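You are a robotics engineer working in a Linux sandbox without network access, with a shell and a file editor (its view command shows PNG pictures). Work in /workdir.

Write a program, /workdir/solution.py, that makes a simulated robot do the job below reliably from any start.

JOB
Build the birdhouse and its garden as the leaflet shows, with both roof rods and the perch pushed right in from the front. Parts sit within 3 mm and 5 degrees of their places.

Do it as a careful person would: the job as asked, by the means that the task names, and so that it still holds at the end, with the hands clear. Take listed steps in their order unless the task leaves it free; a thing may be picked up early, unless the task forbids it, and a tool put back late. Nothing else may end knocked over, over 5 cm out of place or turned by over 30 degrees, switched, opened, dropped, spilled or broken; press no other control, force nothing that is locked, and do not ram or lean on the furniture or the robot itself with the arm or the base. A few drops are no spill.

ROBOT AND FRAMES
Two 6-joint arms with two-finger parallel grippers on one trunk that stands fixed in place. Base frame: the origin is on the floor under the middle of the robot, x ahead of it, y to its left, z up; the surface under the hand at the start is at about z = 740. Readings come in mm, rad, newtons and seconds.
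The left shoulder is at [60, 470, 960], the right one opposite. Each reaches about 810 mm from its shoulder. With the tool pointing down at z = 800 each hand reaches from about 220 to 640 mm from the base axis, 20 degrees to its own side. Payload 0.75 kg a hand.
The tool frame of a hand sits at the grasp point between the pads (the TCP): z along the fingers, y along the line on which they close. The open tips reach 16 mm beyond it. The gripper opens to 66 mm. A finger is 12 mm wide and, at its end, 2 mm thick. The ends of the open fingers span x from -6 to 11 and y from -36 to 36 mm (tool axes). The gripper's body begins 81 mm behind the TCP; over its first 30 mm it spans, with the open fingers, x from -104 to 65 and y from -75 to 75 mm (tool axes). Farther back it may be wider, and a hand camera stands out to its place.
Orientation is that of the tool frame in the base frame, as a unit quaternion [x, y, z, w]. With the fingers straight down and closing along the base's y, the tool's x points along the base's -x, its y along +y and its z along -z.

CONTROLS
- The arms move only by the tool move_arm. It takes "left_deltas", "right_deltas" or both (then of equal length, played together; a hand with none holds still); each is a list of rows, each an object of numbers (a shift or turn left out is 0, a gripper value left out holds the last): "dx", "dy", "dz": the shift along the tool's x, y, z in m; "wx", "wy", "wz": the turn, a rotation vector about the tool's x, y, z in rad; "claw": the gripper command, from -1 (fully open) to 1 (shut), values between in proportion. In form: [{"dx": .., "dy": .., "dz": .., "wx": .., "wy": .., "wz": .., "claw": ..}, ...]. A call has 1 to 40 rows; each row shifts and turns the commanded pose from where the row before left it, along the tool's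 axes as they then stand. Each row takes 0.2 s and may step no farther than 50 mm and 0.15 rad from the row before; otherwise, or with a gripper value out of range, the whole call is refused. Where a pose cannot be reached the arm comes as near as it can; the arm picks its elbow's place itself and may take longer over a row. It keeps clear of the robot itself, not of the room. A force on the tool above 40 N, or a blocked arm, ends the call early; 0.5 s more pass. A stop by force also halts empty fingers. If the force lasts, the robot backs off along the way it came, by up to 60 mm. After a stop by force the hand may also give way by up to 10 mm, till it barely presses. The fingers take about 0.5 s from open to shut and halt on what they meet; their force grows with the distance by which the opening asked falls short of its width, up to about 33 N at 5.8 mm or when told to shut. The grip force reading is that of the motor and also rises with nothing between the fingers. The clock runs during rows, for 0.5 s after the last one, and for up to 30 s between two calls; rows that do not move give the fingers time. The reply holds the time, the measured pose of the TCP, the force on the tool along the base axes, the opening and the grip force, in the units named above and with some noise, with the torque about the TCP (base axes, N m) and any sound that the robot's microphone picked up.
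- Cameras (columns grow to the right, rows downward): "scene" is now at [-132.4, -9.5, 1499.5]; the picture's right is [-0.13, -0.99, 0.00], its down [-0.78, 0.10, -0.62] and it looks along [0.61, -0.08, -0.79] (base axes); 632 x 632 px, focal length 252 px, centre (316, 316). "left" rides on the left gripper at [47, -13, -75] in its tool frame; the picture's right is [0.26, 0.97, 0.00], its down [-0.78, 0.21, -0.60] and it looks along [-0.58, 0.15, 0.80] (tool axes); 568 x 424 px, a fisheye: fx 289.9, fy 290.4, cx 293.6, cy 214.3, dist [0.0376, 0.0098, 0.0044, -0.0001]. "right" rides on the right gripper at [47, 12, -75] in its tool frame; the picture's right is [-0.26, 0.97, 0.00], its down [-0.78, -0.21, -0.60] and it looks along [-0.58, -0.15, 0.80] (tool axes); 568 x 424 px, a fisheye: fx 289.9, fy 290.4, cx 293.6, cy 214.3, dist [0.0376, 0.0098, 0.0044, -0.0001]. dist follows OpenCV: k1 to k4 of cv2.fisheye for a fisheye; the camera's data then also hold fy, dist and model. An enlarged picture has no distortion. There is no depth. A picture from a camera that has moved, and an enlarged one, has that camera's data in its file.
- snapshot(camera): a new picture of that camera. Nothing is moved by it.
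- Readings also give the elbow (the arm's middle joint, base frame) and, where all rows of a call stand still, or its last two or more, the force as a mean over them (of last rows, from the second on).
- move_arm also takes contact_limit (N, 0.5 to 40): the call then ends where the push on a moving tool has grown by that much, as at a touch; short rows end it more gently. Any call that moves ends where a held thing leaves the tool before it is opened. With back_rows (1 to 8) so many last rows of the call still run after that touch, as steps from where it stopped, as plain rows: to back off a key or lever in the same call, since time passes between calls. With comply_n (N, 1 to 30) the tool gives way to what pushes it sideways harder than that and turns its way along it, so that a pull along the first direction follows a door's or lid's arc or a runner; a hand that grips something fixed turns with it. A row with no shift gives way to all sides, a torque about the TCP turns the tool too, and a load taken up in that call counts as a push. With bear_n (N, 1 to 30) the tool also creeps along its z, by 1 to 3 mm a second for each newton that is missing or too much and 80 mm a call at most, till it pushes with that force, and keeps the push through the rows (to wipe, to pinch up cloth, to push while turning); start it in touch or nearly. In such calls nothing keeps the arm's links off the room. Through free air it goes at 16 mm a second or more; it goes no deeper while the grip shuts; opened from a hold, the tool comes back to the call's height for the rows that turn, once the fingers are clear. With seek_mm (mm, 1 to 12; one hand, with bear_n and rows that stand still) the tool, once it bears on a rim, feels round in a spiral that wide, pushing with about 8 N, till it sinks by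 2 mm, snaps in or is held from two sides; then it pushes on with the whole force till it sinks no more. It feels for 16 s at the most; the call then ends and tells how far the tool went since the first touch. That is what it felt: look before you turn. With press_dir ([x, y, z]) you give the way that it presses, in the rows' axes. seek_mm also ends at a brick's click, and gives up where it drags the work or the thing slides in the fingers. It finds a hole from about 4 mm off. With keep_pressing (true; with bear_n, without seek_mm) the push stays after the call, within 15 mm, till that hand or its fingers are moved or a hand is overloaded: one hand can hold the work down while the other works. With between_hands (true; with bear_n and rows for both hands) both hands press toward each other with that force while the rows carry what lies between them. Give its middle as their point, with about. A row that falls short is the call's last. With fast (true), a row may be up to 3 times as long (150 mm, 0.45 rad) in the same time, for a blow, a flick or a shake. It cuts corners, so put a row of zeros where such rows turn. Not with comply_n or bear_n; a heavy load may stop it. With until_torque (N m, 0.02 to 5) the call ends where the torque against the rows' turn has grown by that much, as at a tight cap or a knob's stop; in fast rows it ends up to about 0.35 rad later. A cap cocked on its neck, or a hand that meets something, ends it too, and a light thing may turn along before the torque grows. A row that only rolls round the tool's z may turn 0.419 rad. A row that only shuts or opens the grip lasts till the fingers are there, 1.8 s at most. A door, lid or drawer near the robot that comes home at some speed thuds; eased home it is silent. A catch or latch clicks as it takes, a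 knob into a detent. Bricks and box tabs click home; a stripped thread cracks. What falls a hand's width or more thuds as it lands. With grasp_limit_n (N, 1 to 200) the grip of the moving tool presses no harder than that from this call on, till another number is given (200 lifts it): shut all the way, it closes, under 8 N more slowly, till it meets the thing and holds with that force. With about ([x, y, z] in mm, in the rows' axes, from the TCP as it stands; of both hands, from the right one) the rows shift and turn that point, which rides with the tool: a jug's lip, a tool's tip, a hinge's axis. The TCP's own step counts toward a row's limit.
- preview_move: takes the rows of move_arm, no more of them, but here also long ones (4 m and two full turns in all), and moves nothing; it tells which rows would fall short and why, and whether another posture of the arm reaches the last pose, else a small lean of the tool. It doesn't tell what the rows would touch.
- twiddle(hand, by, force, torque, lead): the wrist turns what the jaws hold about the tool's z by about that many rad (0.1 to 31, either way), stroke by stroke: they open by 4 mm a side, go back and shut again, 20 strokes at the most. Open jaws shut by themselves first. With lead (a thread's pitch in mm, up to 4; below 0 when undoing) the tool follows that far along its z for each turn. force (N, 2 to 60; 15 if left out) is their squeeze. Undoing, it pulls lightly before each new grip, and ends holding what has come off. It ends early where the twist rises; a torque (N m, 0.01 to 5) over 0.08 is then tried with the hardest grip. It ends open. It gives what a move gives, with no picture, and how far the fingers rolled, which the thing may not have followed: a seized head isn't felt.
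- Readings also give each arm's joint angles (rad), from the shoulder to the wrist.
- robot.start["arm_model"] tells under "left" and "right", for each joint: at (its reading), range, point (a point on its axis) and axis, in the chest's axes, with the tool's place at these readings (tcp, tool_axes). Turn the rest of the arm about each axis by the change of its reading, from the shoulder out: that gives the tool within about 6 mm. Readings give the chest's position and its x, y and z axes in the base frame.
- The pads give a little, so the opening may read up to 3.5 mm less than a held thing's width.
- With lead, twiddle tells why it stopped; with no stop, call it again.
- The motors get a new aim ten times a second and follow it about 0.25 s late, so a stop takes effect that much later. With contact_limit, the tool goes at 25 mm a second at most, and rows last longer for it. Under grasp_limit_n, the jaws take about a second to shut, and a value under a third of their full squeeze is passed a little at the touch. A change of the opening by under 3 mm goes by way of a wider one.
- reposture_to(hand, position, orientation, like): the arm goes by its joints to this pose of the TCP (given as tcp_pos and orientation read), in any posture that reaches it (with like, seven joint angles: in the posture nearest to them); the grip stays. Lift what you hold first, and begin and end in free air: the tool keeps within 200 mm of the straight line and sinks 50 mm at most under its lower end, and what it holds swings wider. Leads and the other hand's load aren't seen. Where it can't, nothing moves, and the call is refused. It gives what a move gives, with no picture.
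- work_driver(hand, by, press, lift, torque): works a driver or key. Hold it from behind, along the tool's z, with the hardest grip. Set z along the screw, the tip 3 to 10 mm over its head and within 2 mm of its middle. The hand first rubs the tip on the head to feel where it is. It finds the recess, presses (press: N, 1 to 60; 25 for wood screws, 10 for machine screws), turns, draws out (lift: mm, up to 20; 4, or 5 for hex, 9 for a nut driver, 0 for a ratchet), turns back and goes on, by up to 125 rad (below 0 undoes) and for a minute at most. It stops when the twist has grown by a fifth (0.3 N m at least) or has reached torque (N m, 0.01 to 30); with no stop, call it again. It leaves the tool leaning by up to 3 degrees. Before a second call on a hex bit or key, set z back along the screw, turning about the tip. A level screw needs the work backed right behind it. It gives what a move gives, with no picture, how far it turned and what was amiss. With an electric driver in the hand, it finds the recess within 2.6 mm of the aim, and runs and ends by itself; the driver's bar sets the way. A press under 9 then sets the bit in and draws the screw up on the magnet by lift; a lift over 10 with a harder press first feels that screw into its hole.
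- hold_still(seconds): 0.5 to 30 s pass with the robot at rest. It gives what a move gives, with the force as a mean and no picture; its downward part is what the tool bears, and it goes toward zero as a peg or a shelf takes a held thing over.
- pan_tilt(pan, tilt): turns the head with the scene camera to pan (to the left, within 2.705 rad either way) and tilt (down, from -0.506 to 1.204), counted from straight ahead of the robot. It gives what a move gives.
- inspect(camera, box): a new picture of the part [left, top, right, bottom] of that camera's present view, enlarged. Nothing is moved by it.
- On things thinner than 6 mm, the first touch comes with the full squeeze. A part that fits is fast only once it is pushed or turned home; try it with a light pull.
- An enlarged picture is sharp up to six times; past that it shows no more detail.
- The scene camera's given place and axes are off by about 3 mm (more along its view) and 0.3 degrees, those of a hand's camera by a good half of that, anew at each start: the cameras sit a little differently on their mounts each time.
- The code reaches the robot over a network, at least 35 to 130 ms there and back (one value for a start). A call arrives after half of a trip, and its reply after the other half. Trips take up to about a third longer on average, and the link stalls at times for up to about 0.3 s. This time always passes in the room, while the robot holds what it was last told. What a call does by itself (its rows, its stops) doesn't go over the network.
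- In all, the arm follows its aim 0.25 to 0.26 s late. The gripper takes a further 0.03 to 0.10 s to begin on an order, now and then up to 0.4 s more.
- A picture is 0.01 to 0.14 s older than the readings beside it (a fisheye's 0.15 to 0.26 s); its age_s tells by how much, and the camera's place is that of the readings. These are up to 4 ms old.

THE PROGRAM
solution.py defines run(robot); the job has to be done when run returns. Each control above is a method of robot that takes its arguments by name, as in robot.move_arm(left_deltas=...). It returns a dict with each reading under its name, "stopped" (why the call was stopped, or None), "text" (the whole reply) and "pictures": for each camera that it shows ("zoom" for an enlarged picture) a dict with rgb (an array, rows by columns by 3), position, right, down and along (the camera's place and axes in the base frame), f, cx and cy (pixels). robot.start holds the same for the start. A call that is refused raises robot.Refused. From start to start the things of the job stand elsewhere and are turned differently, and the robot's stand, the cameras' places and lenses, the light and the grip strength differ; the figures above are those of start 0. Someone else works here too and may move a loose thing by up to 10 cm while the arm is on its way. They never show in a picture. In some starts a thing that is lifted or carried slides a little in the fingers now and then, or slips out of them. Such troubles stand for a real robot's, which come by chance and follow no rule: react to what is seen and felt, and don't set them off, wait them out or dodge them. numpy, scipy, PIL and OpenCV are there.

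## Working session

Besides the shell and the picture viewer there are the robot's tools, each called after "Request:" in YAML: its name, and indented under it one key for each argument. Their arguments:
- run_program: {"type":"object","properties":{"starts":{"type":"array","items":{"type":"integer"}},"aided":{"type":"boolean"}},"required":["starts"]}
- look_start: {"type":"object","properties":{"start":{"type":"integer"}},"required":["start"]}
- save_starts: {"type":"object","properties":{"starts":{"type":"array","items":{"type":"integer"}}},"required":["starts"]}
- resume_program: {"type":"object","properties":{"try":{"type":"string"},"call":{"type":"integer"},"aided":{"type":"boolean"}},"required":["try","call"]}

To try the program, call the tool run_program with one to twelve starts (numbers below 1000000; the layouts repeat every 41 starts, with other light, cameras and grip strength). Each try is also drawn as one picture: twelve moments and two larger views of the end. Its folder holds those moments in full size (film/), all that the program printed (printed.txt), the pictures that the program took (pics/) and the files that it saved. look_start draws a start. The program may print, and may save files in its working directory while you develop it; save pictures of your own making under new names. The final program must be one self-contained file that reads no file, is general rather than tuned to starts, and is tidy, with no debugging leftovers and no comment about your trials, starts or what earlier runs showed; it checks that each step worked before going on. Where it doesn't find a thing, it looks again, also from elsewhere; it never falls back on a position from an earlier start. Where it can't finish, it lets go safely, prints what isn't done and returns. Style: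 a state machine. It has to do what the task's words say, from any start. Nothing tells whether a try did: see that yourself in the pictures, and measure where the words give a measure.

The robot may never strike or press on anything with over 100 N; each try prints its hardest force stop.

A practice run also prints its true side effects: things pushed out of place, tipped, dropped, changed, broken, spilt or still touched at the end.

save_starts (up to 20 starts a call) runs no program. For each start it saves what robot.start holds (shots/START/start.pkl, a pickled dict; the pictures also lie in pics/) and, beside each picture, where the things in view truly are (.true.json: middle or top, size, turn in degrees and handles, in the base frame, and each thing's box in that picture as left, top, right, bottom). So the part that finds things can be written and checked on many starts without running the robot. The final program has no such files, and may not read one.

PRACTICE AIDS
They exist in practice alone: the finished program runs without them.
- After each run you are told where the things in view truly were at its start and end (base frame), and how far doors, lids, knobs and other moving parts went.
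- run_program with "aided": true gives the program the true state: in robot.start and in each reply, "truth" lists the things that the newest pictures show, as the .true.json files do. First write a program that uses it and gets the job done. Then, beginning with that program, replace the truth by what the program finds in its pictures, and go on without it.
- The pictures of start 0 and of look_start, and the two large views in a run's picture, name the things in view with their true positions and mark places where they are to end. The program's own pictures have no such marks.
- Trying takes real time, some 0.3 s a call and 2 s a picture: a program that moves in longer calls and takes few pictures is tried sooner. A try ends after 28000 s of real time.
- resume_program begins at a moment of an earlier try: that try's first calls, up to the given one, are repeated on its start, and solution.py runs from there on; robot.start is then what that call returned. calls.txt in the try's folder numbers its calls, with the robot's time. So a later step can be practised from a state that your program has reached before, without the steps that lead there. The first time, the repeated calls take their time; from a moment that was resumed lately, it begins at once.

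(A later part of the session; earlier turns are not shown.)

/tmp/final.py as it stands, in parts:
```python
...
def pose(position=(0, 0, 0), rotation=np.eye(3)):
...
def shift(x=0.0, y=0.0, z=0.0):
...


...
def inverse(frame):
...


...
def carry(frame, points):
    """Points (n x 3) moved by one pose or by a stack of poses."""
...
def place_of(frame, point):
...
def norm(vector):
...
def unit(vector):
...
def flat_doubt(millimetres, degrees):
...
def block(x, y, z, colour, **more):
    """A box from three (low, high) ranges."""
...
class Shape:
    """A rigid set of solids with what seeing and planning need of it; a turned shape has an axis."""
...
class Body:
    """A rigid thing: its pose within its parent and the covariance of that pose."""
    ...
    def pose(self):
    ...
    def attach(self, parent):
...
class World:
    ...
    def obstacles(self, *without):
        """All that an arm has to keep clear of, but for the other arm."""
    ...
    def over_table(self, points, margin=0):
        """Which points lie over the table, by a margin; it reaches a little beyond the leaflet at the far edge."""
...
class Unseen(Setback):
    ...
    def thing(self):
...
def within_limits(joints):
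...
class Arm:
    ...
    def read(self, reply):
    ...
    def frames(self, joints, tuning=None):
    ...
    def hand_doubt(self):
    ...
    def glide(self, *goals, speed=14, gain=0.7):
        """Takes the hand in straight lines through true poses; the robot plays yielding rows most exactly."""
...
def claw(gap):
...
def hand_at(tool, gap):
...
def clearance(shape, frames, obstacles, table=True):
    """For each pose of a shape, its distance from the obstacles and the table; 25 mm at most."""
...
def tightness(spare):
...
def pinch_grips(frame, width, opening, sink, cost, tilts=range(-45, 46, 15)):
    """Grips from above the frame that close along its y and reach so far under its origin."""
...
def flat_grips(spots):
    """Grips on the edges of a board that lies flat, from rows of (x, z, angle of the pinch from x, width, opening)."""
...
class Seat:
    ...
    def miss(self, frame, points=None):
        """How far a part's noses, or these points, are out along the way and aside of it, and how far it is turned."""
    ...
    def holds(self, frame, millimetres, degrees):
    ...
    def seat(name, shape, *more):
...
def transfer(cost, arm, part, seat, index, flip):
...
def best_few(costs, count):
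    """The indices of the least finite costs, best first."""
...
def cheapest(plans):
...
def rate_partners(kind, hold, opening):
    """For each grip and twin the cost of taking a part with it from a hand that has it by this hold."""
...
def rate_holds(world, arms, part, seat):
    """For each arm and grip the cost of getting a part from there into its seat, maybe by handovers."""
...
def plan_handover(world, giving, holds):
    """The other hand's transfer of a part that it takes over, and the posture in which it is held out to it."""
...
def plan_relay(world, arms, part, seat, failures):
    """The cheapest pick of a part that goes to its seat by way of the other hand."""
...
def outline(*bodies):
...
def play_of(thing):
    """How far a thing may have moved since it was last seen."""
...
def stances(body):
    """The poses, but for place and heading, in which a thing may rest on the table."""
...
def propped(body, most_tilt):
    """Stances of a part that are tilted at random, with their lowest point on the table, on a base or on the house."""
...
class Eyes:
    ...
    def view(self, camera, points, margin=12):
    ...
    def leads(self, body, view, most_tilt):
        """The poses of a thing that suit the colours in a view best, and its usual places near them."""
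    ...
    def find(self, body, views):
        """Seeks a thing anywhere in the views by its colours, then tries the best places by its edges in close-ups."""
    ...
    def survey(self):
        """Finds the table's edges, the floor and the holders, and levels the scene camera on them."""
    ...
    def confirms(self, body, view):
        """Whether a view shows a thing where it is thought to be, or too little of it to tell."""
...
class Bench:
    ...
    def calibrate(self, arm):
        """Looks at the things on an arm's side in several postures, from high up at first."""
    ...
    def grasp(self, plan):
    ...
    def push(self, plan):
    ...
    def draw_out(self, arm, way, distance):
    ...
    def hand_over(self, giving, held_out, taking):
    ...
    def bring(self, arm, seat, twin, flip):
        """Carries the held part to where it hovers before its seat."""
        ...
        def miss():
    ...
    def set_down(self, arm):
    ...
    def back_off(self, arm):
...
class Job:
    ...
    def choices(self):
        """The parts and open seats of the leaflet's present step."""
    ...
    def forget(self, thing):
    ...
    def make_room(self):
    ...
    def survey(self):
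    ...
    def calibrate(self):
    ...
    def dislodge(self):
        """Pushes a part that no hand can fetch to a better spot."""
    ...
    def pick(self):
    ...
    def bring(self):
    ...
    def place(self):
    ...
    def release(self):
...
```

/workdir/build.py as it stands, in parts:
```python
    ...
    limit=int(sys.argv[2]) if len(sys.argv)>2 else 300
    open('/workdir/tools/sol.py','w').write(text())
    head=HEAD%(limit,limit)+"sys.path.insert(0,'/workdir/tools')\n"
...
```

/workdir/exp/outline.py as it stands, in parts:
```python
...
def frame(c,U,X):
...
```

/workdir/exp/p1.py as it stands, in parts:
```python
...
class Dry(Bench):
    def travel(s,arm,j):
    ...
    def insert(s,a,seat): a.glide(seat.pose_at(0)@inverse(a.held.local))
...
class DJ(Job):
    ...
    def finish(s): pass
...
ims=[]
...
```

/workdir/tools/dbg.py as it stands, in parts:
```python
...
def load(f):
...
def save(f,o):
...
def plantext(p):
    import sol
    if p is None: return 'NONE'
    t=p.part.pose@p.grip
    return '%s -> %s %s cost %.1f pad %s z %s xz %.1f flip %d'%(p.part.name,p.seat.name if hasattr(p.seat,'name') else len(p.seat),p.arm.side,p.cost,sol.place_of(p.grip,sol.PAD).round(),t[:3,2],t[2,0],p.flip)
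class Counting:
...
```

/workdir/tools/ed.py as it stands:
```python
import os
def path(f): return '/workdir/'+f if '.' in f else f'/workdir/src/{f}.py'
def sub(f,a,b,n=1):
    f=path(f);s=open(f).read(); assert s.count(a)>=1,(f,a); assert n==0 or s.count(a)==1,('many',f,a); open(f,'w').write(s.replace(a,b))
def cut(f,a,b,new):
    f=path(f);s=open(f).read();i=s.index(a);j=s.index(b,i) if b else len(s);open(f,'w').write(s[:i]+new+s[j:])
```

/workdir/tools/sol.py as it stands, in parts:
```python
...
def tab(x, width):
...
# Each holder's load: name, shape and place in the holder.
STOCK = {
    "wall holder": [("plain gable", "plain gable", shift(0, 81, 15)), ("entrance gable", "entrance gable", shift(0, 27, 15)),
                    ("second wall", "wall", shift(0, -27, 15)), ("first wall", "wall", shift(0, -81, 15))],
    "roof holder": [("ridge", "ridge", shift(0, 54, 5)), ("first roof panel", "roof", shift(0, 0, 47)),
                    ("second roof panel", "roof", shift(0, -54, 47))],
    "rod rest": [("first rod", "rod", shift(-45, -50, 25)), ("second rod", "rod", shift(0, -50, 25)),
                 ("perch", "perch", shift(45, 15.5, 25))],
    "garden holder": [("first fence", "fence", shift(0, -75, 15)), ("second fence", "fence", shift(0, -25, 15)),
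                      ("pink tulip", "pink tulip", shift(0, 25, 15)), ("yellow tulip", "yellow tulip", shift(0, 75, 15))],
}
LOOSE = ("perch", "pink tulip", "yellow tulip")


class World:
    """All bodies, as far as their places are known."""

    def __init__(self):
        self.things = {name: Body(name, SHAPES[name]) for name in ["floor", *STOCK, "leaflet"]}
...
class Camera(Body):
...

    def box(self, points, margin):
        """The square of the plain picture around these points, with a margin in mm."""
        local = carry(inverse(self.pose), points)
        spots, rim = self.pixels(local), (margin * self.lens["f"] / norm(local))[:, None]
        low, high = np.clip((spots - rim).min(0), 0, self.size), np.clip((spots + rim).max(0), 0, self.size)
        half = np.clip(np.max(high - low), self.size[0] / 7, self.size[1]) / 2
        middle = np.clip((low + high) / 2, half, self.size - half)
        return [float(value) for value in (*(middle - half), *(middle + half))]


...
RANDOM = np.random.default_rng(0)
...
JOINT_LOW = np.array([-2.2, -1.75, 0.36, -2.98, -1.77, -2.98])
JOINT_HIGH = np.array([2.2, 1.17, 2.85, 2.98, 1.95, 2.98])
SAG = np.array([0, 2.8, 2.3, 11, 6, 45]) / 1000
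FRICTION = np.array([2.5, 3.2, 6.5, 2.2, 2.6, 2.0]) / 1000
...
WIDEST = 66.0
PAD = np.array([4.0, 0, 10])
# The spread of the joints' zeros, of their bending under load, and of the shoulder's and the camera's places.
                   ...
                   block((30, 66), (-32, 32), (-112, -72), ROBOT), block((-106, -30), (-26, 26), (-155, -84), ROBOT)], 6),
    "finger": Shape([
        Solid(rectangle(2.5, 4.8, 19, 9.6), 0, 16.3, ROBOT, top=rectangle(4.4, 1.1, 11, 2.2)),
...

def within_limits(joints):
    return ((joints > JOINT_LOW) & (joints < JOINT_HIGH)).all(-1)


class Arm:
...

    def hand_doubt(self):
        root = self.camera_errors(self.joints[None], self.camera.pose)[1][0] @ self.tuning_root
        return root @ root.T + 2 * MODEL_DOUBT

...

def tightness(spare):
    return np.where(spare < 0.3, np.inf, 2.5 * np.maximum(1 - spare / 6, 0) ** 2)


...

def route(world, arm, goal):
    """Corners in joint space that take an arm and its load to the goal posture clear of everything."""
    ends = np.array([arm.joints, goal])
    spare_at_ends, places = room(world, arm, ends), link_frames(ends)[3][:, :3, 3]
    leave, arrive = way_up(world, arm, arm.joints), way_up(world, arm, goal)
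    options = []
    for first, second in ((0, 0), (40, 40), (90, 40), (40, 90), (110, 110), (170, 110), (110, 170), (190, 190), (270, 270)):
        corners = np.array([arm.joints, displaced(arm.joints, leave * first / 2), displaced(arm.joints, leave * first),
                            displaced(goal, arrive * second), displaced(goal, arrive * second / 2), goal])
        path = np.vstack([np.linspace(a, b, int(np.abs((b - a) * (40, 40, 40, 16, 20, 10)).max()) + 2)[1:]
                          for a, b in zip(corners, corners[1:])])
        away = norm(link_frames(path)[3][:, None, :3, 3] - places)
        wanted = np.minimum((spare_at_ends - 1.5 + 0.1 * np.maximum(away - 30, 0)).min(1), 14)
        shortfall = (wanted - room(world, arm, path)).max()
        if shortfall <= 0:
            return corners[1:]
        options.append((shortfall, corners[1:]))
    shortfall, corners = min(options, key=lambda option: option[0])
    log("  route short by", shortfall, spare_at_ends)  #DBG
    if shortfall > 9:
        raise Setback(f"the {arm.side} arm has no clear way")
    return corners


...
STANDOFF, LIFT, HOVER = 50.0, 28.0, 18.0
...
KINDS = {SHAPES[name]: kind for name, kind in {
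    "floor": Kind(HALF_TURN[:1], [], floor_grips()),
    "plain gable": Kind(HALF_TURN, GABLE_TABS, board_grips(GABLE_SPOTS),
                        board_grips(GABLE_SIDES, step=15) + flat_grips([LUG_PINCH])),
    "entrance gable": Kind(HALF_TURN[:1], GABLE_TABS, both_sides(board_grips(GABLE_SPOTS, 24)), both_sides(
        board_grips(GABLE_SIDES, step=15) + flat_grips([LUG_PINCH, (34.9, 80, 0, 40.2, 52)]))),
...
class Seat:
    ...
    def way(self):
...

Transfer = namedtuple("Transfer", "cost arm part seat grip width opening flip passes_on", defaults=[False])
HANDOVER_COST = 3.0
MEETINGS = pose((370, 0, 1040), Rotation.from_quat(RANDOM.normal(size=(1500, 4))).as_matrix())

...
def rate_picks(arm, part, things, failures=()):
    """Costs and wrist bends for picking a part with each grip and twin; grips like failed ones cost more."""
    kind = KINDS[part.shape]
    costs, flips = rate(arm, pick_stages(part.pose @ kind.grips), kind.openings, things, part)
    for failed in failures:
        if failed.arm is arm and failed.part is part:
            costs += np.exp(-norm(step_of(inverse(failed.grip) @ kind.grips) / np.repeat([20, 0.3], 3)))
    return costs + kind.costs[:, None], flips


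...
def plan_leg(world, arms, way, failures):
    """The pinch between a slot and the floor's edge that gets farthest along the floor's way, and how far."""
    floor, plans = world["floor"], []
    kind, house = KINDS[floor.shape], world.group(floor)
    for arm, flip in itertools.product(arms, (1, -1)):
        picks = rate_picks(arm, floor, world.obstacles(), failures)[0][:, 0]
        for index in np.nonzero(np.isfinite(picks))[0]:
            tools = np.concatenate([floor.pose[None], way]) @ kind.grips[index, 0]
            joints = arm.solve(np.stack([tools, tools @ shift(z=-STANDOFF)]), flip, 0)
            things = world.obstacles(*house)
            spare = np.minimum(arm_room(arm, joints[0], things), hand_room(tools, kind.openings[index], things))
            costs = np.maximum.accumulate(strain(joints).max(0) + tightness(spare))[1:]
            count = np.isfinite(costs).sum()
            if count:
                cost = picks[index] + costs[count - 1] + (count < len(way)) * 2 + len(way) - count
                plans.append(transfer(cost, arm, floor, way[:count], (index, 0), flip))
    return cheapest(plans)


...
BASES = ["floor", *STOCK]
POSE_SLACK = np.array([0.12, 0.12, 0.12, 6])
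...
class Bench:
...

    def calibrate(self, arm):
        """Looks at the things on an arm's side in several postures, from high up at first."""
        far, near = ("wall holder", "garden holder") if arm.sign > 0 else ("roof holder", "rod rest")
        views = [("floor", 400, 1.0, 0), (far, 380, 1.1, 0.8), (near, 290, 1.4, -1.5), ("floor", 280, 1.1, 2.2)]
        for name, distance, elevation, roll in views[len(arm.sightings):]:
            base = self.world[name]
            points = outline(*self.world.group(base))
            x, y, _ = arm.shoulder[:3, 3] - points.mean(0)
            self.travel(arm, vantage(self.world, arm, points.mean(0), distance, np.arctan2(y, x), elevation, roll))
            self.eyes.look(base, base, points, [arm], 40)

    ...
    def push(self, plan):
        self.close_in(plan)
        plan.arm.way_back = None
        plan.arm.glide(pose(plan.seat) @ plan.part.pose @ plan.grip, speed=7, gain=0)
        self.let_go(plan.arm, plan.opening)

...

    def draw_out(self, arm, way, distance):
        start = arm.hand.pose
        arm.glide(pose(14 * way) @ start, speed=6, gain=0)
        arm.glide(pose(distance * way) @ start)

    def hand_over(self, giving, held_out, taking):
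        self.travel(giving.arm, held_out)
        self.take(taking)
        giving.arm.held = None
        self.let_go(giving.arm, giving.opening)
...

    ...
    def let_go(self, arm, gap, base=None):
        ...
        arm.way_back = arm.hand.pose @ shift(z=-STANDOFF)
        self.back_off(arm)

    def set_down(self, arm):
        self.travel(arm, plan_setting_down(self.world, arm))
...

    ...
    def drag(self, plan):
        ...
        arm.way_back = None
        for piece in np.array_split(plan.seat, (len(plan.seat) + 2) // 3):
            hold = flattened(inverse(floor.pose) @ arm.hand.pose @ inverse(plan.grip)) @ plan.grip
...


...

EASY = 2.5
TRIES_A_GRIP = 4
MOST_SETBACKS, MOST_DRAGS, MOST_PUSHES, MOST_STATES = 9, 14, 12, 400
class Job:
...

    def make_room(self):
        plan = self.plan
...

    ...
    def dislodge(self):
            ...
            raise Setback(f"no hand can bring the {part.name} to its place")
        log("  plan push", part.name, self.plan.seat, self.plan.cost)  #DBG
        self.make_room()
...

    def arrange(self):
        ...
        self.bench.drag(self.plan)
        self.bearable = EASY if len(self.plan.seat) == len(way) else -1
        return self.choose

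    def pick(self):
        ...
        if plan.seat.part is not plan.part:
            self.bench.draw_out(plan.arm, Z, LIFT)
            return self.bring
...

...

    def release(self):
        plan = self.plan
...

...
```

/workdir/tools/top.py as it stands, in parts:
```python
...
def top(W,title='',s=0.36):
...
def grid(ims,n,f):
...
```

```bash
cd /workdir && grep -nE '^.{121,}$' src/*.py | grep -v '#DBG' | sed 's/^src.//'
```

```text
c_world.py:5:    "wall holder": [("plain gable", "plain gable", shift(0, 81, 15)), ("entrance gable", "entrance gable", shift(0, 27, 15)),
c_world.py:12:                      ("pink tulip", "pink tulip", shift(0, 25, 15)), ("yellow tulip", "yellow tulip", shift(0, 75, 15))],
c_world.py:25:        self.homes = [(SHAPES[shape], self[holder], place) for holder, load in STOCK.items() for _, shape, place in load]
c_world.py:55:        return np.minimum.reduce([x - self.near_edge, self.far_edge + 180 - x, y - self.right_edge, self.left_edge - y]) > margin
d_vision.py:134:        keep = (np.abs(depth[:, 1:3].min(1) - distance) < 1) & (paint[:, 0] == paint[:, 1]) & (paint[:, 2] == paint[:, 3])
d_vision.py:290:        scores = np.concatenate([self.scores(part, surface)[0] for part in np.array_split(poses, len(poses) // 500 + 1)])
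d_vision.py:315:            marks = (poses[:, :3, :3] @ RANDOM.choice(points[paints == paint], number)[..., None])[..., 0] + poses[:, :3, 3]
e_arm.py:20:    "upper arm": Shape([block((-25, 25), (-52, 52), (0, 325), ROBOT), block((0, 85), (-52, 52), (275, 325), ROBOT)], 20),
e_arm.py:21:    "forearm": Shape([block((-25, 25), (-52, 52), (-25, 90), ROBOT), block((-25, 25), (-32, 32), (90, 215), ROBOT)], 10),
e_arm.py:24:                   block((30, 66), (-32, 32), (-112, -72), ROBOT), block((-106, -30), (-26, 26), (-155, -84), ROBOT)], 6),
e_arm.py:133:        return [Body(limb.name, limb.shape, None, frame) for limb, frame in zip(self.limbs[:3], frames)] + hand_at(frames[3], self.gap)
e_arm.py:250:                hand=self.side, position=goal[:3, 3].tolist(), like=np.insert(command * self.joint_signs, 2, 0).tolist(),
e_arm.py:263:        effort = np.maximum.reduce([norm(steps[:, :3]), 290 * norm(steps[:, 3:]), 200 * np.abs(np.diff(dense, axis=0)).max(1)])
e_arm.py:278:        if np.abs(np.diff(path, axis=0)).max() > 0.7 or ((path < JOINT_LOW - 0.05) | (path > JOINT_HIGH + 0.05))[1:].any():
f_plan.py:49:    return np.minimum.reduce([clearance(SHAPES["forearm"], fore, things) - 10, clearance(SHAPES["wrist"], wrist, things) - 8,
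f_plan.py:107:    for first, second in ((0, 0), (40, 40), (90, 40), (40, 90), (110, 110), (170, 110), (110, 170), (190, 190), (270, 270)):
f_plan.py:173:    return [(frame @ shift(z=tip_reach(tilt) - sink) @ turn(Y, np.pi + tilt * DEG), cost + (tilt / 40) ** 2, width, opening)
f_plan.py:206:                                                (shift(48 * side, -100.575), 8.85, 0.5), (shift(28 * side, 92.575), 24.85, 1)]]
f_plan.py:237:                  round_grips(LYING, [(9, 8, 90, 135, 105, 0.5)], 3.5, 9) + pinch_grips(shift(y=-12), 56, 66, 3.5, 1, [0])),
f_plan.py:241:                  board_grips([(23, 8, 105, 150, 120, 0.5)], step=15) + flat_grips([(0, 14, 0, 60, 66), (8, 14.75, np.pi / 2, 46.5, 56)])),
f_plan.py:361:    return [np.unravel_index(index, costs.shape) for index in np.argsort(costs, None)[:min(count, np.isfinite(costs).sum())]]
f_plan.py:441:        cost, held_out, posture = plan_meeting(giving.arm, giving.grip, taking.grip, taking.opening, world.obstacles(part))
f_plan.py:454:        for index in best_few(np.where(spare, costs + holds[arm][:, None], np.inf), 3) + best_few(np.where(spare, np.inf, costs), 8):
f_plan.py:479:        free = (clearance(shape, pose(strokes + 3 * Z) @ part.pose, things, False) > 0) & world.over_table(middle + strokes, 50)
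f_plan.py:489:                plans.append(Transfer(cost, arm, part, stroke + 5 * way, inverse(part.pose) @ tools[index], -10, 2, flips[index]))
g_eyes.py:76:        doubts.update({other: doubt(0.35, (0.6 if other.shape.axis.any() else 2.2, 0.4, 0.4)) for other in around if other is not base})
g_eyes.py:99:        """Which poses have the thing over the table and in a place of its own, or neither in the air nor inside another."""
g_eyes.py:110:        guesses = search.guesses(stances(body) if body.name in BASES else propped(body, most_tilt), 4000 + 200 * most_tilt)
g_eyes.py:118:            if gain > 0.6 * leads[0][0] and share > 0.25 and not any(np.allclose(frame, other, 0, POSE_SLACK) for other in frames):
g_eyes.py:143:                doubts[body] = flat_doubt(body.shape.radius / 25, 3) if is_base else 2 * play_of(body) + np.outer(depth, depth)
g_eyes.py:200:            if body.known and (self.confirms(body, view) or self.confirms(body, self.view(self.scene, outline(body), 25))):
h_hands.py:146:        arms = [arm for arm in self.arms if arm.held is part or unit(place_of(inverse(arm.camera.pose), part.middle))[2] > 0.6]
h_hands.py:188:                    arm.glide(pose(seat.way * (gate + (8 if level else 3) - miss().out)) @ arm.hand.pose, speed=7, gain=0)
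i_job.py:110:            self.plan = cheapest([self.plan] + [plan_relay(self.world, self.arms, *choice, self.failures) for choice in choices])
i_job.py:114:        """Looks for a missing thing with the arms out of the way, then from the hands: where it was last, then all over."""
i_job.py:197:        taking, held_out = plan_handover(self.world, giving, rate_holds(self.world, self.arms, giving.part, giving.seat))
```

```bash
cd /workdir && cp -r src src_025 && cat > /tmp/e3.py <<'EOF'
import sys,re; sys.path.insert(0,'/workdir/tools')
from ed import *
def doc(f,head,text):
    s=open(path(f)).read(); m=list(re.finditer(r'^( *)def '+re.escape(head)+r'.*:\n',s,re.M)); assert len(m)==1,(f,head,len(m))
    m=m[0]; open(path(f),'w').write(s[:m.end()]+m[1]+'    """'+text+'"""\n'+s[m.end():])
# world
cut('c_world','STOCK = {','LOOSE =','''STOCK = {
    "wall holder": [("plain gable", "plain gable", shift(0, 81, 15)),
                    ("entrance gable", "entrance gable", shift(0, 27, 15)),
                    ("second wall", "wall", shift(0, -27, 15)),
                    ("first wall", "wall", shift(0, -81, 15))],
    "roof holder": [("ridge", "ridge", shift(0, 54, 5)),
                    ("first roof panel", "roof", shift(0, 0, 47)),
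                    ("second roof panel", "roof", shift(0, -54, 47))],
    "rod rest": [("first rod", "rod", shift(-45, -50, 25)),
                 ("second rod", "rod", shift(0, -50, 25)),
                 ("perch", "perch", shift(45, 15.5, 25))],
    "garden holder": [("first fence", "fence", shift(0, -75, 15)),
                      ("second fence", "fence", shift(0, -25, 15)),
                      ("pink tulip", "pink tulip", shift(0, 25, 15)),
                      ("yellow tulip", "yellow tulip", shift(0, 75, 15))],
}
''')
sub('c_world','LOOSE =','# These parts may start out of their holders.\nLOOSE =')
sub('c_world','place) for holder, load in STOCK.items() for _, shape','place)\n                      for holder, load in STOCK.items() for _, shape')
sub('c_world','''        return np.minimum.reduce([x - self.near_edge, self.far_edge + 180 - x, y - self.right_edge, self.left_edge - y]) > margin''',
'''        inward = [x - self.near_edge, self.far_edge + 180 - x, y - self.right_edge, self.left_edge - y]
        return np.minimum.reduce(inward) > margin''')
# vision
sub('d_vision','''        keep = (np.abs(depth[:, 1:3].min(1) - distance) < 1) & (paint[:, 0] == paint[:, 1]) & (paint[:, 2] == paint[:, 3])''',
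'''        keep = np.abs(depth[:, 1:3].min(1) - distance) < 1
        keep &= (paint[:, 0] == paint[:, 1]) & (paint[:, 2] == paint[:, 3])''')
sub('d_vision','''        scores = np.concatenate([self.scores(part, surface)[0] for part in np.array_split(poses, len(poses) // 500 + 1)])''',
'''        batches = np.array_split(poses, len(poses) // 500 + 1)
        scores = np.concatenate([self.scores(batch, surface)[0] for batch in batches])''')
sub('d_vision','''            marks = (poses[:, :3, :3] @ RANDOM.choice(points[paints == paint], number)[..., None])[..., 0] + poses[:, :3, 3]''',
'''            marks = carry(poses, RANDOM.choice(points[paints == paint], number)[:, None])[:, 0]''')
# arm
cut('e_arm','    "upper arm": Shape','    "finger": Shape','''    "upper arm": Shape([block((-25, 25), (-52, 52), (0, 325), ROBOT),
                        block((0, 85), (-52, 52), (275, 325), ROBOT)], 20),
    "forearm": Shape([block((-25, 25), (-52, 52), (-25, 90), ROBOT),
                      block((-25, 25), (-32, 32), (90, 215), ROBOT)], 10),
    "wrist": Shape([block((-22, 22), (-32, 32), (-90, 18), ROBOT)], 10),
    "palm": Shape([block((-36, 36), (-36, 36), (-212, -100), ROBOT),
                   block((-30, 32), (-76, 76), (-102, -78), ROBOT),
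                   block((30, 66), (-32, 32), (-112, -72), ROBOT),
                   block((-106, -30), (-26, 26), (-155, -84), ROBOT)], 6),
''')
sub('e_arm','''        return [Body(limb.name, limb.shape, None, frame) for limb, frame in zip(self.limbs[:3], frames)] + hand_at(frames[3], self.gap)''',
'''        limbs = [Body(limb.name, limb.shape, None, frame) for limb, frame in zip(self.limbs[:3], frames)]
        return limbs + hand_at(frames[3], self.gap)''')
sub('e_arm','''position=goal[:3, 3].tolist(), like=np.insert(command * self.joint_signs, 2, 0).tolist(),
                orientation=Rotation.from_matrix(goal[:3, :3]).as_quat().tolist()))''','''like=np.insert(command * self.joint_signs, 2, 0).tolist(),
                position=goal[:3, 3].tolist(), orientation=Rotation.from_matrix(goal[:3, :3]).as_quat().tolist()))''')
sub('e_arm','''        effort = np.maximum.reduce([norm(steps[:, :3]), 290 * norm(steps[:, 3:]), 200 * np.abs(np.diff(dense, axis=0)).max(1)])''',
'''        swings = np.abs(np.diff(dense, axis=0)).max(1)
        effort = np.maximum.reduce([norm(steps[:, :3]), 290 * norm(steps[:, 3:]), 200 * swings])''')
sub('e_arm','''((path < JOINT_LOW - 0.05) | (path > JOINT_HIGH + 0.05))[1:].any():''','''not within_limits(path[1:], 0.05).all():''')
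sub('e_arm','''def within_limits(joints):
    return ((joints > JOINT_LOW) & (joints < JOINT_HIGH)).all(-1)''','''def within_limits(joints, slack=0):
    return ((joints > JOINT_LOW - slack) & (joints < JOINT_HIGH + slack)).all(-1)''')
sub('e_arm','''SAG = np''','''# How far each joint sags for each N m of load, and how far friction lets it trail its command.
SAG = np''')
sub('e_arm','''PAD = np''','''# The middle of the pads in the tool's frame.
PAD = np''')
# plan
sub('f_plan','''fore, things) - 10, clearance''','''fore, things) - 10,
                              clearance''')
sub('f_plan','''    for first, second in ((0, 0), (40, 40), (90, 40), (40, 90), (110, 110), (170, 110), (110, 170), (190, 190), (270, 270)):''','''    for first, second in DETOURS:''')
sub('f_plan','''def route(world''','''# How high a route may rise over its start and over its goal.
DETOURS = ((0, 0), (40, 40), (90, 40), (40, 90), (110, 110), (170, 110), (110, 170), (190, 190), (270, 270))


def route(world''')
sub('f_plan','''8.85, 0.5), (shift(28''','''8.85, 0.5),
                                                (shift(28''')
sub('f_plan','''3.5, 9) + pinch_grips(shift(y=-12)''','''3.5, 9)
                  + pinch_grips(shift(y=-12)''')
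sub('f_plan','''step=15) + flat_grips([(0, 14''','''step=15)
                  + flat_grips([(0, 14''')
sub('f_plan','''    return [np.unravel_index(index, costs.shape) for index in np.argsort(costs, None)[:min(count, np.isfinite(costs).sum())]]''',
'''    order = np.argsort(costs, None)[:min(count, np.isfinite(costs).sum())]
    return [np.unravel_index(index, costs.shape) for index in order]''')
sub('f_plan','''taking.grip, taking.opening, world.obstacles(part))''','''taking.grip, taking.opening, things)''')
sub('f_plan','''    kind = KINDS[part.shape]
    costs = rate_partners(kind, giving''','''    kind, things = KINDS[part.shape], world.obstacles(part)
    costs = rate_partners(kind, giving''')
sub('f_plan','''        for index in best_few(np.where(spare, costs + holds[arm][:, None], np.inf), 3) + best_few(np.where(spare, np.inf, costs), 8):''',
'''        spare_picks = best_few(np.where(spare, costs + holds[arm][:, None], np.inf), 3)
        for index in spare_picks + best_few(np.where(spare, np.inf, costs), 8):''')
sub('f_plan','''        free = (clearance(shape, pose(strokes + 3 * Z) @ part.pose, things, False) > 0) & world.over_table(middle + strokes, 50)''',
'''        free = clearance(shape, pose(strokes + 3 * Z) @ part.pose, things, False) > 0
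        free &= world.over_table(middle + strokes, 50)''')
sub('f_plan','''                plans.append(Transfer(cost, arm, part, stroke + 5 * way, inverse(part.pose) @ tools[index], -10, 2, flips[index]))''',
'''                plans.append(Transfer(cost, arm, part, None, inverse(part.pose) @ tools[index],
                                      width=-10, opening=2, flip=flips[index], slide=stroke + 5 * way))''')
sub('f_plan','''Transfer = namedtuple("Transfer", "cost arm part seat grip width opening flip passes_on", defaults=[False])''',
'''# A plan for one hand to move a part: into a seat, to the other hand (passes_on), or over the table (slide).
Transfer = namedtuple("Transfer", "cost arm part seat grip width opening flip passes_on slide", defaults=[False, None])''')
sub('f_plan','''transfer(cost, arm, floor, way[:count], (index, 0), flip))''','''transfer(cost, arm, floor, None, (index, 0), flip)._replace(slide=way[:count]))''')
sub('f_plan','MEETINGS = pose','# The poses in which a part may change hands.\nMEETINGS = pose')
sub('h_hands','pose(plan.seat) @','pose(plan.slide) @')
sub('h_hands','np.array_split(plan.seat, (len(plan.seat) + 2) // 3)','np.array_split(plan.slide, (len(plan.slide) + 2) // 3)')
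sub('i_job','len(self.plan.seat) == len(way)','len(self.plan.slide) == len(way)')
sub('i_job','part.name, self.plan.seat, self.plan.cost','part.name, self.plan.slide, self.plan.cost')
sub('tools/dbg.py','else len(p.seat)','else len(p.slide)')
# eyes
sub('g_eyes','''0.4, 0.4)) for other in around if other is not base})''','''0.4, 0.4))
                       for other in around if other is not base})''')
sub('g_eyes','Which poses have the thing over the table and in a place of its own, or neither in the air nor inside another.','Which poses have the thing over the table: in a usual place, or neither in the air nor inside another.')
sub('g_eyes','''        guesses = search.guesses(stances(body) if body.name in BASES else propped(body, most_tilt), 4000 + 200 * most_tilt)
        guesses = np.concatenate([homes, guesses])''','''        resting = stances(body) if body.name in BASES else propped(body, most_tilt)
        guesses = np.concatenate([homes, search.guesses(resting, 4000 + 200 * most_tilt)])''')
sub('g_eyes','''            if gain > 0.6 * leads[0][0] and share > 0.25 and not any(np.allclose(frame, other, 0, POSE_SLACK) for other in frames):''',
'''            new = not any(np.allclose(frame, other, 0, POSE_SLACK) for other in frames)
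            if new and gain > 0.6 * leads[0][0] and share > 0.25:''')
sub('g_eyes','''                doubts[body] = flat_doubt(body.shape.radius / 25, 3) if is_base else 2 * play_of(body) + np.outer(depth, depth)''',
'''                doubts[body] = (flat_doubt(body.shape.radius / 25, 3) if is_base
                                else 2 * play_of(body) + np.outer(depth, depth))''')
sub('g_eyes','''            if body.known and (self.confirms(body, view) or self.confirms(body, self.view(self.scene, outline(body), 25))):
                continue
            self.find(body, [view])''','''            if body.known and self.confirms(body, view):
                continue
            if not body.known or not self.confirms(body, self.view(self.scene, outline(body), 25)):
                self.find(body, [view])''')
# hands
sub('h_hands','''arms = [arm for arm in self.arms if arm.held is part or unit(place_of(inverse(arm.camera.pose), part.middle))[2] > 0.6]''',
'''arms = [arm for arm in self.arms if arm.held is part or arm.camera.faces(part.middle)]''')
sub('d_vision','''    def box(self, points''','''    def faces(self, point):
        return unit(place_of(inverse(self.pose), point))[2] > 0.6

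    def box(self, points''')
sub('h_hands','''                    arm.glide(pose(seat.way * (gate + (8 if level else 3) - miss().out)) @ arm.hand.pose, speed=7, gain=0)''',
'''                    back = gate + (8 if level else 3) - miss().out
                    arm.glide(pose(seat.way * back) @ arm.hand.pose, speed=7, gain=0)''')
# job
sub('i_job','''            self.plan = cheapest([self.plan] + [plan_relay(self.world, self.arms, *choice, self.failures) for choice in choices])''',
'''            relays = [plan_relay(self.world, self.arms, *choice, self.failures) for choice in choices]
            self.plan = cheapest([self.plan, *relays])''')
sub('i_job','Looks for a missing thing with the arms out of the way, then from the hands: where it was last, then all over.','Looks for a missing thing with the arms aside, then from the hands: where it was last, then all over.')
sub('i_job','''        taking, held_out = plan_handover(self.world, giving, rate_holds(self.world, self.arms, giving.part, giving.seat))''',
'''        holds = rate_holds(self.world, self.arms, giving.part, giving.seat)
        taking, held_out = plan_handover(self.world, giving, holds)''')
sub('i_job','EASY = 2.5\n','# A transfer that costs more than this is a reason to think of sliding the floor.\nEASY = 2.5\n')
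for f,h,t in [
 ('a_geometry','flat_doubt(','The covariance of a pose that may only slide and turn on the table.'),
 ('b_shapes','tab(','A tenon under a board, chamfered at its end.'),
 ('b_shapes','attach(','Makes the body ride with another from now on, or with none.'),
 ('e_arm','claw(','The gripper command for an opening.'),
 ('e_arm','hand_at(','Bodies for a palm and its fingers at a tool pose.'),
 ('e_arm','frames(','The true frames of the limbs at these joint readings.'),
 ('e_arm','hand_doubt(',"The covariance of the hand's pose in the present posture."),
 ('f_plan','tightness(','The cost of having only so much room to spare.'),
 ('g_eyes','view(','An enlarged picture of the region around these points.'),
 ('h_hands','travel(','Takes an arm through free air to a posture.'),
 ('h_hands','grasp(','Shuts the fingers on a thing and checks its width.'),
 ('h_hands','push(','Slides a part over the table with the shut fingertips.'),
 ('h_hands','hand_over(','Holds a part out to the other hand and lets go once that has it.'),
 ('h_hands','set_down(','Lays the held part on a free place of the table.'),
 ('h_hands','back_off(','Draws the fingers back the way they came, if they are at a thing.'),
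 ('i_job','forget(',"Marks a thing's place as unknown, so that it is sought again."),
 ('i_job','make_room(','Takes the other arm out of the way of the planned pick.'),
 ('i_job','survey(','Finds the table and the kit with the arms out of the view.'),
 ('i_job','calibrate(','Lets each arm learn from its camera where its hand truly is.'),
 ('i_job','pick(','Takes the part; one that is already in line with its seat is only gripped, to be pushed home.'),
 ('i_job','bring(','Carries the part to its seat, if this hand can put it in as it is held.'),
 ('i_job','place(','Puts the part into its seat.'),
 ('i_job','release(','Lets go of the part in its seat.'),
]: doc(f,h,t)
sub('h_hands','''    def draw_out(self, arm, way, distance):
        start = arm.hand.pose
        arm.glide(pose(14 * way) @ start, speed=6, gain=0)
        arm.glide(pose(distance * way) @ start)''','''    def lift(self, arm):
        """Raises the held part, slowly till it is out of its holder."""
        start = arm.hand.pose
        arm.glide(shift(z=14) @ start, speed=6, gain=0)
        arm.glide(shift(z=LIFT) @ start)''')
sub('i_job','self.bench.draw_out(plan.arm, Z, LIFT)','self.bench.lift(plan.arm)')
EOF
python3 /tmp/e3.py && grep -n "draw_out" src/*.py; python3 build.py && grep -nE '^.{121,}$' src/*.py | grep -v '#DBG' | cut -c1-100; cat tools/dry.sh; cat exp/p1.py | head -60
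```

```text
src/f_plan.py:179:    return [(frame @ shift(z=tip_reach(tilt) - sink) @ turn(Y, np.pi + tilt * DEG)
cd /workdir; python3 build.py
(timeout 550 python3 exp/p1.py 0 1 2 3 4 5 6 7 8 9 2>&1| grep -v 'table [0-9]' >/tmp/a.txt) & timeout 550 python3 exp/p1.py 10 11 12 13 14 15 16 17 18 19 2>&1| grep -v 'table [0-9]' > /tmp/b.txt; wait; cat /tmp/a.txt /tmp/b.txt | grep -v SETBACK
# offline dry run of the planner: parts and arms are teleported
import os; os.environ['OPENBLAS_NUM_THREADS']='1'
import sys,time; sys.path.insert(0,'tools')
from truth import *
from top import *
import dbg,sol
V=os.environ.get('V')
dbg.S.update(echo=True,dump=False,dir='/tmp/dbg')
if not V: sol.log=lambda *a: print('  !route',end='') if 'route' in a[0] and a[1]>3 else None
sol.note=lambda *a: None
def go(arm,j): arm.joints=j;arm.place_links()
class Dry(Bench):
    def travel(s,arm,j):
        if np.abs(j-arm.joints).max()>0.02:
            if V=='2': print('   travel',arm.side,arm.joints,j,arm.hand.pose[:3,3].round(),arm.tool(j)[:3,3].round(),arm.gap)
            route(s.world,arm,j);go(arm,j)
    def drag(s,p):
        p.arm.gap=p.opening
        s.travel(p.arm,p.arm.solve(p.part.pose@p.grip@shift(z=-STANDOFF),p.flip))
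        s.floor.local=p.seat[-1];go(p.arm,p.arm.solve(p.part.pose@p.grip@shift(z=-STANDOFF),p.flip))
        print(' DRAG%s%d(%d,%d,%d)'%(p.arm.side[0],len(p.seat),*s.floor.pose[:2,3],heading(s.floor.pose)/DEG),end='')
        if V: print(dbg.plantext(p))
    def take(s,p):
        a=p.arm;a.gap=p.opening
        if V: print(dbg.plantext(p))
        else: print(' %s%s%.1f'%('>' if p.passes_on else ''.join(w[0] for w in p.seat.name.split()).upper(),a.side[0],p.cost),end='')
        s.travel(a,a.solve(p.part.pose@p.grip@shift(z=-STANDOFF),p.flip))
        go(a,a.solve(p.part.pose@p.grip,p.flip));p.part.parent,p.part.local=a.hand,inverse(p.grip);a.held=p.part;a.gap=p.width
    def insert(s,a,seat): a.glide(seat.pose_at(0)@inverse(a.held.local))
    def oversee(s,*a): pass
Arm.follow=lambda s,path,*a,**k: go(s,path[-1])
class DJ(Job):
    def recover(s): return None
    def finish(s): pass
Arm.grip=lambda s,g: setattr(s,'gap',g)
Eyes.review=lambda s: None
ims=[]
for k in map(int,sys.argv[1:]):
    t=time.time();W,L,A=world_of(k)
    j=DJ(L.robot);b=j.bench;b.__class__=Dry
    j.world=b.world=W;j.arms=b.arms=(L,A);b.floor=W['floor'];j.steps=leaflet_steps(b.floor);j.seats=sum(j.steps,[])
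    for a in (L,A): go(a,np.array([0.45*a.sign,-0.45,1.95,0,1.45,0]))
    j.counts.update(surveys=1,calibrations=1)
    print(k,'(%d,%d,%d):'%(*b.floor.pose[:2,3],heading(b.floor.pose)/DEG),end='');j.run(j.choose);print(' [%.0fs]'%(time.time()-t),flush=True)
```

```bash
cd /workdir && python3 - <<'EOF'
import sys; sys.path.insert(0,'/workdir/tools')
from ed import *
sub('f_plan','''tilt * DEG), cost + (tilt / 40) ** 2, width, opening)
            for tilt in tilts]''','''tilt * DEG),
             cost + (tilt / 40) ** 2, width, opening) for tilt in tilts]''')
sub('exp/p1.py','p.seat[-1]','p.slide[-1]');sub('exp/p1.py','len(p.seat)','len(p.slide)')
EOF
bash tools/dry.sh | grep -v '^ \[' | cut -c1-200
```

```text
0 (500,-69,-83): GHl0.0 DRAGr8(340,11,-83) BGl0.1 FGl0.0 LWl0.0 RWl2.7 Rr0.2 RRPr0.5 LRPr0.9 RRr0.0 LRr0.9 >r4.1 Pl3.4 PTl0.1 YTl1.3 LFl1.6 RFl1.9 [36s]
1 (515,57,175): GHl0.0 GHl0.0 DRAGl9(355,37,-80) BGl0.0 FGl0.0 LWl0.0 RWl1.4 Rr0.5 RRPr0.6 LRPr1.2 RRr0.0 LRr0.9 >r4.1 Pl3.4 PTl0.1 YTl0.7 LFl1.9 RFl1.9 [31s]
2 (537,28,-73): GHl0.0 DRAGl5(437,68,-87) BGl0.4 FGl0.0 LWl0.3 RWl2.0 DRAGl3(437,8,-87) Rr0.9 RRPr1.1 LRPr1.5 RRr0.0 LRr0.9 Pr1.4 PTl0.4 YTl0.4 LFl0.9 RFl1.3 [24s]
3 (552,-62,-90): GHl0.0 GHl0.4 DRAGr6(432,-22,-90) BGl1.2 FGl0.2 LWl2.4 >l11.5 >r10.4 >l7.1 RWr3.8 Rr0.5 RRPr0.6 LRPr1.2 RRr0.0 LRr0.5 Pr2.2 PTl0.1 YTl0.6 LFl0.9 RFl2.0 [32s]
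4 (543,51,-77): DRAGl8(383,31,-91) BGl0.3 FGl0.0 LWl0.2 RWl1.9 Rr1.4 LRPr0.8 DRAGr1(403,31,-76) RRPr0.5 RRr0.4 LRr0.6 DRAGr2(403,71,-91) Pr2.6 PTl0.1 YTl0.1 LFl1.3 RFl1.3 [25s]
5 (547,-16,-110): GHl0.0 GHl0.0 DRAGr8(387,44,-80) BGl0.1 FGl0.1 LWl0.2 RWl2.2 Rr0.8 RRPr1.0 LRPr1.4 RRr0.1 LRr1.0 Pr1.0 PTl0.1 YTl0.4 RFl1.3 LFl1.8 [27s]
6 (457,7,-91): DRAGl6(337,7,-91) BGl0.1 FGl0.0 LWl0.0 RWl2.0 Rr0.2 LRPr0.8 RRPr2.0 RRr0.0 LRr1.0 >r4.0 Pl3.4 PTl0.1 YTl0.4 LFl1.2 RFl1.9 [22s]
7 (456,54,83): DRAGl14(436,74,-82) BGl0.2 FGl0.1 LWl0.3 RWl2.2 DRAGr4(436,-6,-96) Rr1.3 LRPr1.1 RRPr1.9 RRr0.0 LRr1.0Traceback (most recent call last):
  File "/workdir/tools/sol.py", line 2319, in run
    state = state()
  File "/workdir/tools/sol.py", line 2436, in dislodge
    self.bench.push(self.plan)
    ~~~~~~~~~~~~~~~^^^^^^^^^^^
  File "/workdir/tools/sol.py", line 2140, in push
    self.close_in(plan)
    ~~~~~~~~~~~~~^^^^^^
  File "/workdir/tools/sol.py", line 2112, in close_in
    if surprise() > (1.5 if narrow else 3):
       ~~~~~~~~^^
  File "/workdir/tools/sol.py", line 2100, in surprise
    self.examine(arm, part)
    ~~~~~~~~~~~~^^^^^^^^^^^
  File "/workdir/tools/sol.py", line 2089, in examine
    return self.eyes.look(part, base, outline(part), [arm], 15 if base is None else 45)
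           ~~~~~~~~~~~~~~^^^^^^^^^^^^^^^^^^^^^^^^^^^^^^^^^^^^^^^^^^^^^^^^^^^^^^^^^^^^^^
  File "/workdir/tools/sol.py", line 1888, in look
    views = [self.view(self.scene, points, margin + 25)] + [self.view(arm.camera, points, margin) for arm in arms]
             ~~~~~~~~~^^^^^^^^^^^^^^^^^^^^^^^^^^^^^^^^^
  File "/workdir/tools/sol.py", line 1880, in view
    reply = self.robot.inspect(camera=camera.name, box=camera.box(points, margin))
            ^^^^^^^^^^^^^^^^^^
AttributeError: type object 'R' has no attribute 'inspect'

During handling of the above exception, another exception occurred:

Traceback (most recent call last):
  File "/workdir/exp/p1.py", line 44, in <module>
    print(k,'(%d,%d,%d):'%(*b.floor.pose[:2,3],heading(b.floor.pose)/DEG),end='');j.run(j.choose);print(' [%.0fs]'%(time.time()-t),flush=True)
                                                                                  ~~~~~^^^^^^^^^^
  File "/workdir/tools/sol.py", line 2320, in run
    except self.troubles as trouble:
           ^^^^^^^^^^^^^
  File "/workdir/tools/sol.py", line 2313, in troubles
    return Setback, self.eyes.robot.Refused, ValueError
                    ^^^^^^^^^^^^^^^^^^^^^^^
AttributeError: type object 'R' has no attribute 'Refused'
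10 (556,99,-179): GHl0.0 DRAGl8(396,79,-74) BGl0.0 FGl0.0 LWl0.0 RWl1.1 Rr1.4 RRPr0.7 LRPr1.2 RRr0.6 LRr1.0 >r3.8 Pl3.2 PTl0.1 YTl0.1 RFl1.3 LFl1.6 [32s]
11 (541,-31,-87): GHl0.0 DRAGr8(381,-51,-87) BGl0.9 FGl0.2 LWl2.1 >l3.6 RWr3.2 Rr0.1 RRPr1.1 LRPr1.8 RRr0.0 LRr0.4 Pr1.1 PTl0.1 LFl0.9 YTl1.0 >l11.2 >r11.1 >l7.4 RFr3.9 [33s]
12 (410,39,162): DRAGl8(350,59,-78) BGl0.0 FGl0.0 LWl0.0 RWl0.7 Rr0.8 RRPr0.5 LRPr1.2 RRr0.0 LRr1.0 >r4.1 Pl3.5 PTl0.1 YTl0.1 LFl1.9 RFl1.9 [22s]
13 (455,62,-99): DRAGl5(355,62,-84) BGl0.0 FGl0.0 LWl0.0 RWl0.7 Rr1.0 LRPr1.1 RRPr2.3 RRr0.0 LRr1.0 >r7.3 Pl4.8 PTl0.1 YTl0.1 LFl1.5 RFl1.9 [21s]
14 (526,0,-90): GHl0.0 DRAGl7(386,40,-90) BGl0.2 FGl0.0 LWl0.1 RWl1.8 Rr1.1 LRPr0.7 DRAGr2(386,0,-90) RRPr1.2 RRr0.0 LRr1.0 Pr2.1 PTl0.1 YTl0.4 LFl0.9 RFl1.9 [22s]
15 (463,-68,-99): DRAGr6(343,-8,-99) BGl0.4 FGl0.0 LWl0.3 RWl2.9 Rr0.2 LRPr1.6 RRPr2.5 RRr0.0 LRr1.0 Pr1.4 PTl0.1 YTl0.1 LFl0.9 RFl1.9 [20s]
16 (434,88,-90): DRAGl4(354,68,-75) BGl0.0 FGl0.0 LWl0.0 RWl0.6 Rr0.9 RRPr0.5 LRPr1.2 RRr0.2 LRr1.0 >r4.0 Pl3.4 PTl0.1 YTl0.2 LFl1.9 RFl1.9 [23s]
17 (537,74,-104): GHl0.0 DRAGl6(417,114,-44) BGl0.0 FGl0.0 LWl0.0 RWl1.4 Rr1.9 RRPr0.4 LRPr0.9 RRr0.0 LRr0.0 DRAGr4(417,94,-104) >r5.5 Pl3.7 YTl0.1 PTl0.2 LFl1.1 RFl1.3 [27s]
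18 (503,-35,-92): GHl0.0 DRAGr6(383,-35,-92) BGl0.8 FGl0.2 LWl1.2 >l5.9 RWr3.7 Rr0.1 RRPr0.6 LRPr1.2 RRr0.0 LRr0.6 >r3.9 Pl3.4 PTl0.1 YTl0.4 LFl0.9 RFl2.9 [32s]
19 (461,-27,-104): DRAGr6(341,33,-89) BGl0.1 FGl0.0 LWl0.0 RWl1.1 Rr0.6 LRPr1.0 RRPr1.6 RRr0.0 LRr1.0 Pr1.4 PTl0.1 YTl0.1 LFl1.4 RFl1.9 [17s]
```

```bash
cd /workdir && cat tools/top.py | head -30; cat tools/truth.py | head -70
```

```text
from sol import *
COL={LAWN:(110,190,100),OAK:(190,150,100),BIRCH:(215,195,142),TEAL:(66,190,195),RED:(185,65,66),WHITE:(150,150,150),YELLOW:(230,200,40),BLUE:(61,115,207),PINK:(245,120,192),LEAF:(58,150,84),BURNT:(95,69,53),PRINT:(200,200,200),ROBOT:(40,40,40)}
def top(W,title='',s=0.36):
    im=np.full((int(700*s),int(1100*s),3),255,np.uint8)
    def px(p): return np.round(np.c_[(600-p[:,1])*s,(850-p[:,0])*s]*8).astype(np.int32)
    for sg in (1,-1):
        for r in (560,): cv2.circle(im,tuple(px(np.array([[60,470*sg]]))[0]),int(r*s*8),(220,220,255),1,cv2.LINE_AA,3)
    for x in (W.near_edge,): cv2.line(im,*map(tuple,px(np.array([[x,600],[x,-500]]))),(0,0,0),1,cv2.LINE_AA,3)
    for t in sorted(W.known(),key=lambda t:t.middle[2]):
        for so in sorted(t.shape.solids,key=lambda so:so.levels[1]):
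            p=np.vstack(next(so.rings()));cv2.fillConvexPoly(im,cv2.convexHull(px(carry(t.pose,p))),COL[so.face],cv2.LINE_AA,3)
    f=W['floor']
    if f.known: cv2.line(im,*map(tuple,px(carry(f.pose,[(-70,-95,0),(70,-95,0)]))),(0,0,0),2,cv2.LINE_AA,3)
    cv2.putText(im,str(title),(3,14),0,0.45,(0,0,0),1);cv2.rectangle(im,(0,0),im.shape[1::-1],(0,0,0));return im
def grid(ims,n,f):
    ims=list(ims)+[ims[0]*0]*(-len(ims)%n)
    cv2.imwrite(f,np.vstack([np.hstack(ims[i:i+n]) for i in range(0,len(ims),n)])[...,::-1])
from sol import *
import json,pickle
def world_of(k):
    class R: start=pickle.load(open(f'/workdir/shots/{k}/start.pkl','rb'))
    T=[]
    for c in ('scene','left','right'): T+=json.load(open(f'/workdir/shots/{k}/pics/000_{c}.true.json'))['things']
    def g(n):
        o=[]
        for t in T:
            if t['name']==n and not any(t['centre']==u['centre'] for u in o): o.append(t)
        return [pose(t['centre'])@turn(Z,t['yaw']*DEG) for t in o]
    W=World()
    def put(n,L,off,z=None):
        if L:
            W[n].local=L[0]@off
            if z: W[n].local[2,3]=z
    put('floor',g('birdhouse floor'),shift(z=9));put('wall holder',g('plain gable'),shift(y=-81),740);put('roof holder',g('ridge board'),shift(y=-54),740)
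    put('garden holder',sorted(g('picket fence'),key=lambda f:f[1,3]),shift(y=75),740)
    put('rod rest',sorted(g('roof rod'),key=lambda f:f[0,3]),shift(45,-4),740)
    put('perch',g('perch'),shift(y=12));t=g('wooden tulip');put('pink tulip',t,shift(z=-19));put('yellow tulip',t[1:],shift(z=-19))
    E=Eyes(R,W);E.find_table(View(R.start['pictures']['scene'],E.scene))
    W.far_edge=W.near_edge+408;W['leaflet'].local=shift(W.far_edge,0,740)
    if not W['yellow tulip'].known: W['yellow tulip'].local=shift(W.near_edge+60,200,748)
    L,A=Arm(R,'left'),Arm(R,'right');L.other=A;A.other=L
    W.links+=L.limbs+L.fingers+A.limbs+A.fingers
    return W,L,A
```

```bash
cd /workdir && nproc && python3 - <<'EOF'
import sys; sys.path.insert(0,'/workdir/tools')
from ed import *
sub('tools/truth.py',"class R: start=pickle.load(open(f'/workdir/shots/{k}/start.pkl','rb'))","class R: start=pickle.load(open(f'/workdir/shots/{k}/start.pkl','rb'));Refused=OSError")
sub('exp/p1.py',"    def finish(s): pass\n","    def finish(s): pass\n    def dislodge(s):\n        print(' STUCK',[p.name for p,_ in s.choices()],end='');ims.append(top(s.world,k,0.6));s.eyes=s.bench.eyes=None\n        for a in s.arms: a.robot=None\n        s.__class__=Job;s.bench.__class__=Bench;dbg.save('/tmp/stuck_%d.pkl'%k,s);s.__class__=DJ\n")
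open('/workdir/exp/p1.py','a').write("if ims: grid(ims,2,'/workdir/v/a.png')\n")
EOF
tail -4 exp/p1.py; python3 exp/p1.py 7 8 9 | cut -c1-200
```

```text
2
    for a in (L,A): go(a,np.array([0.45*a.sign,-0.45,1.95,0,1.45,0]))
    j.counts.update(surveys=1,calibrations=1)
    print(k,'(%d,%d,%d):'%(*b.floor.pose[:2,3],heading(b.floor.pose)/DEG),end='');j.run(j.choose);print(' [%.0fs]'%(time.time()-t),flush=True)
if ims: grid(ims,2,'/workdir/v/a.png')
7 (456,54,83): DRAGl14(436,74,-82) BGl0.2 FGl0.1 LWl0.3 RWl2.2 DRAGr4(436,-6,-96) Rr1.3 LRPr1.1 RRPr1.9 RRr0.0 LRr1.0 STUCK ['perch'] [20s]
8 (365,-10,12): DRAGl6(345,50,-78) BGl0.0 FGl0.0 LWl0.0 RWl0.9 Rr0.6 RRPr0.7 LRPr1.2 RRr0.0 LRr1.0 >r4.0 Pl3.4 YTl0.3 PTl1.9 LFl1.9 RFl1.9 [22s]
9 (468,115,-99): DRAGl6(348,55,-84) BGl0.0 FGl0.0 LWl0.0 RWl0.7 Rr0.8 RRPr1.1 LRPr1.1 RRr0.0 LRr1.0 >r4.0 Pl3.5 PTl0.1 YTl0.1 LFl1.6 RFl1.9 [20s]
```

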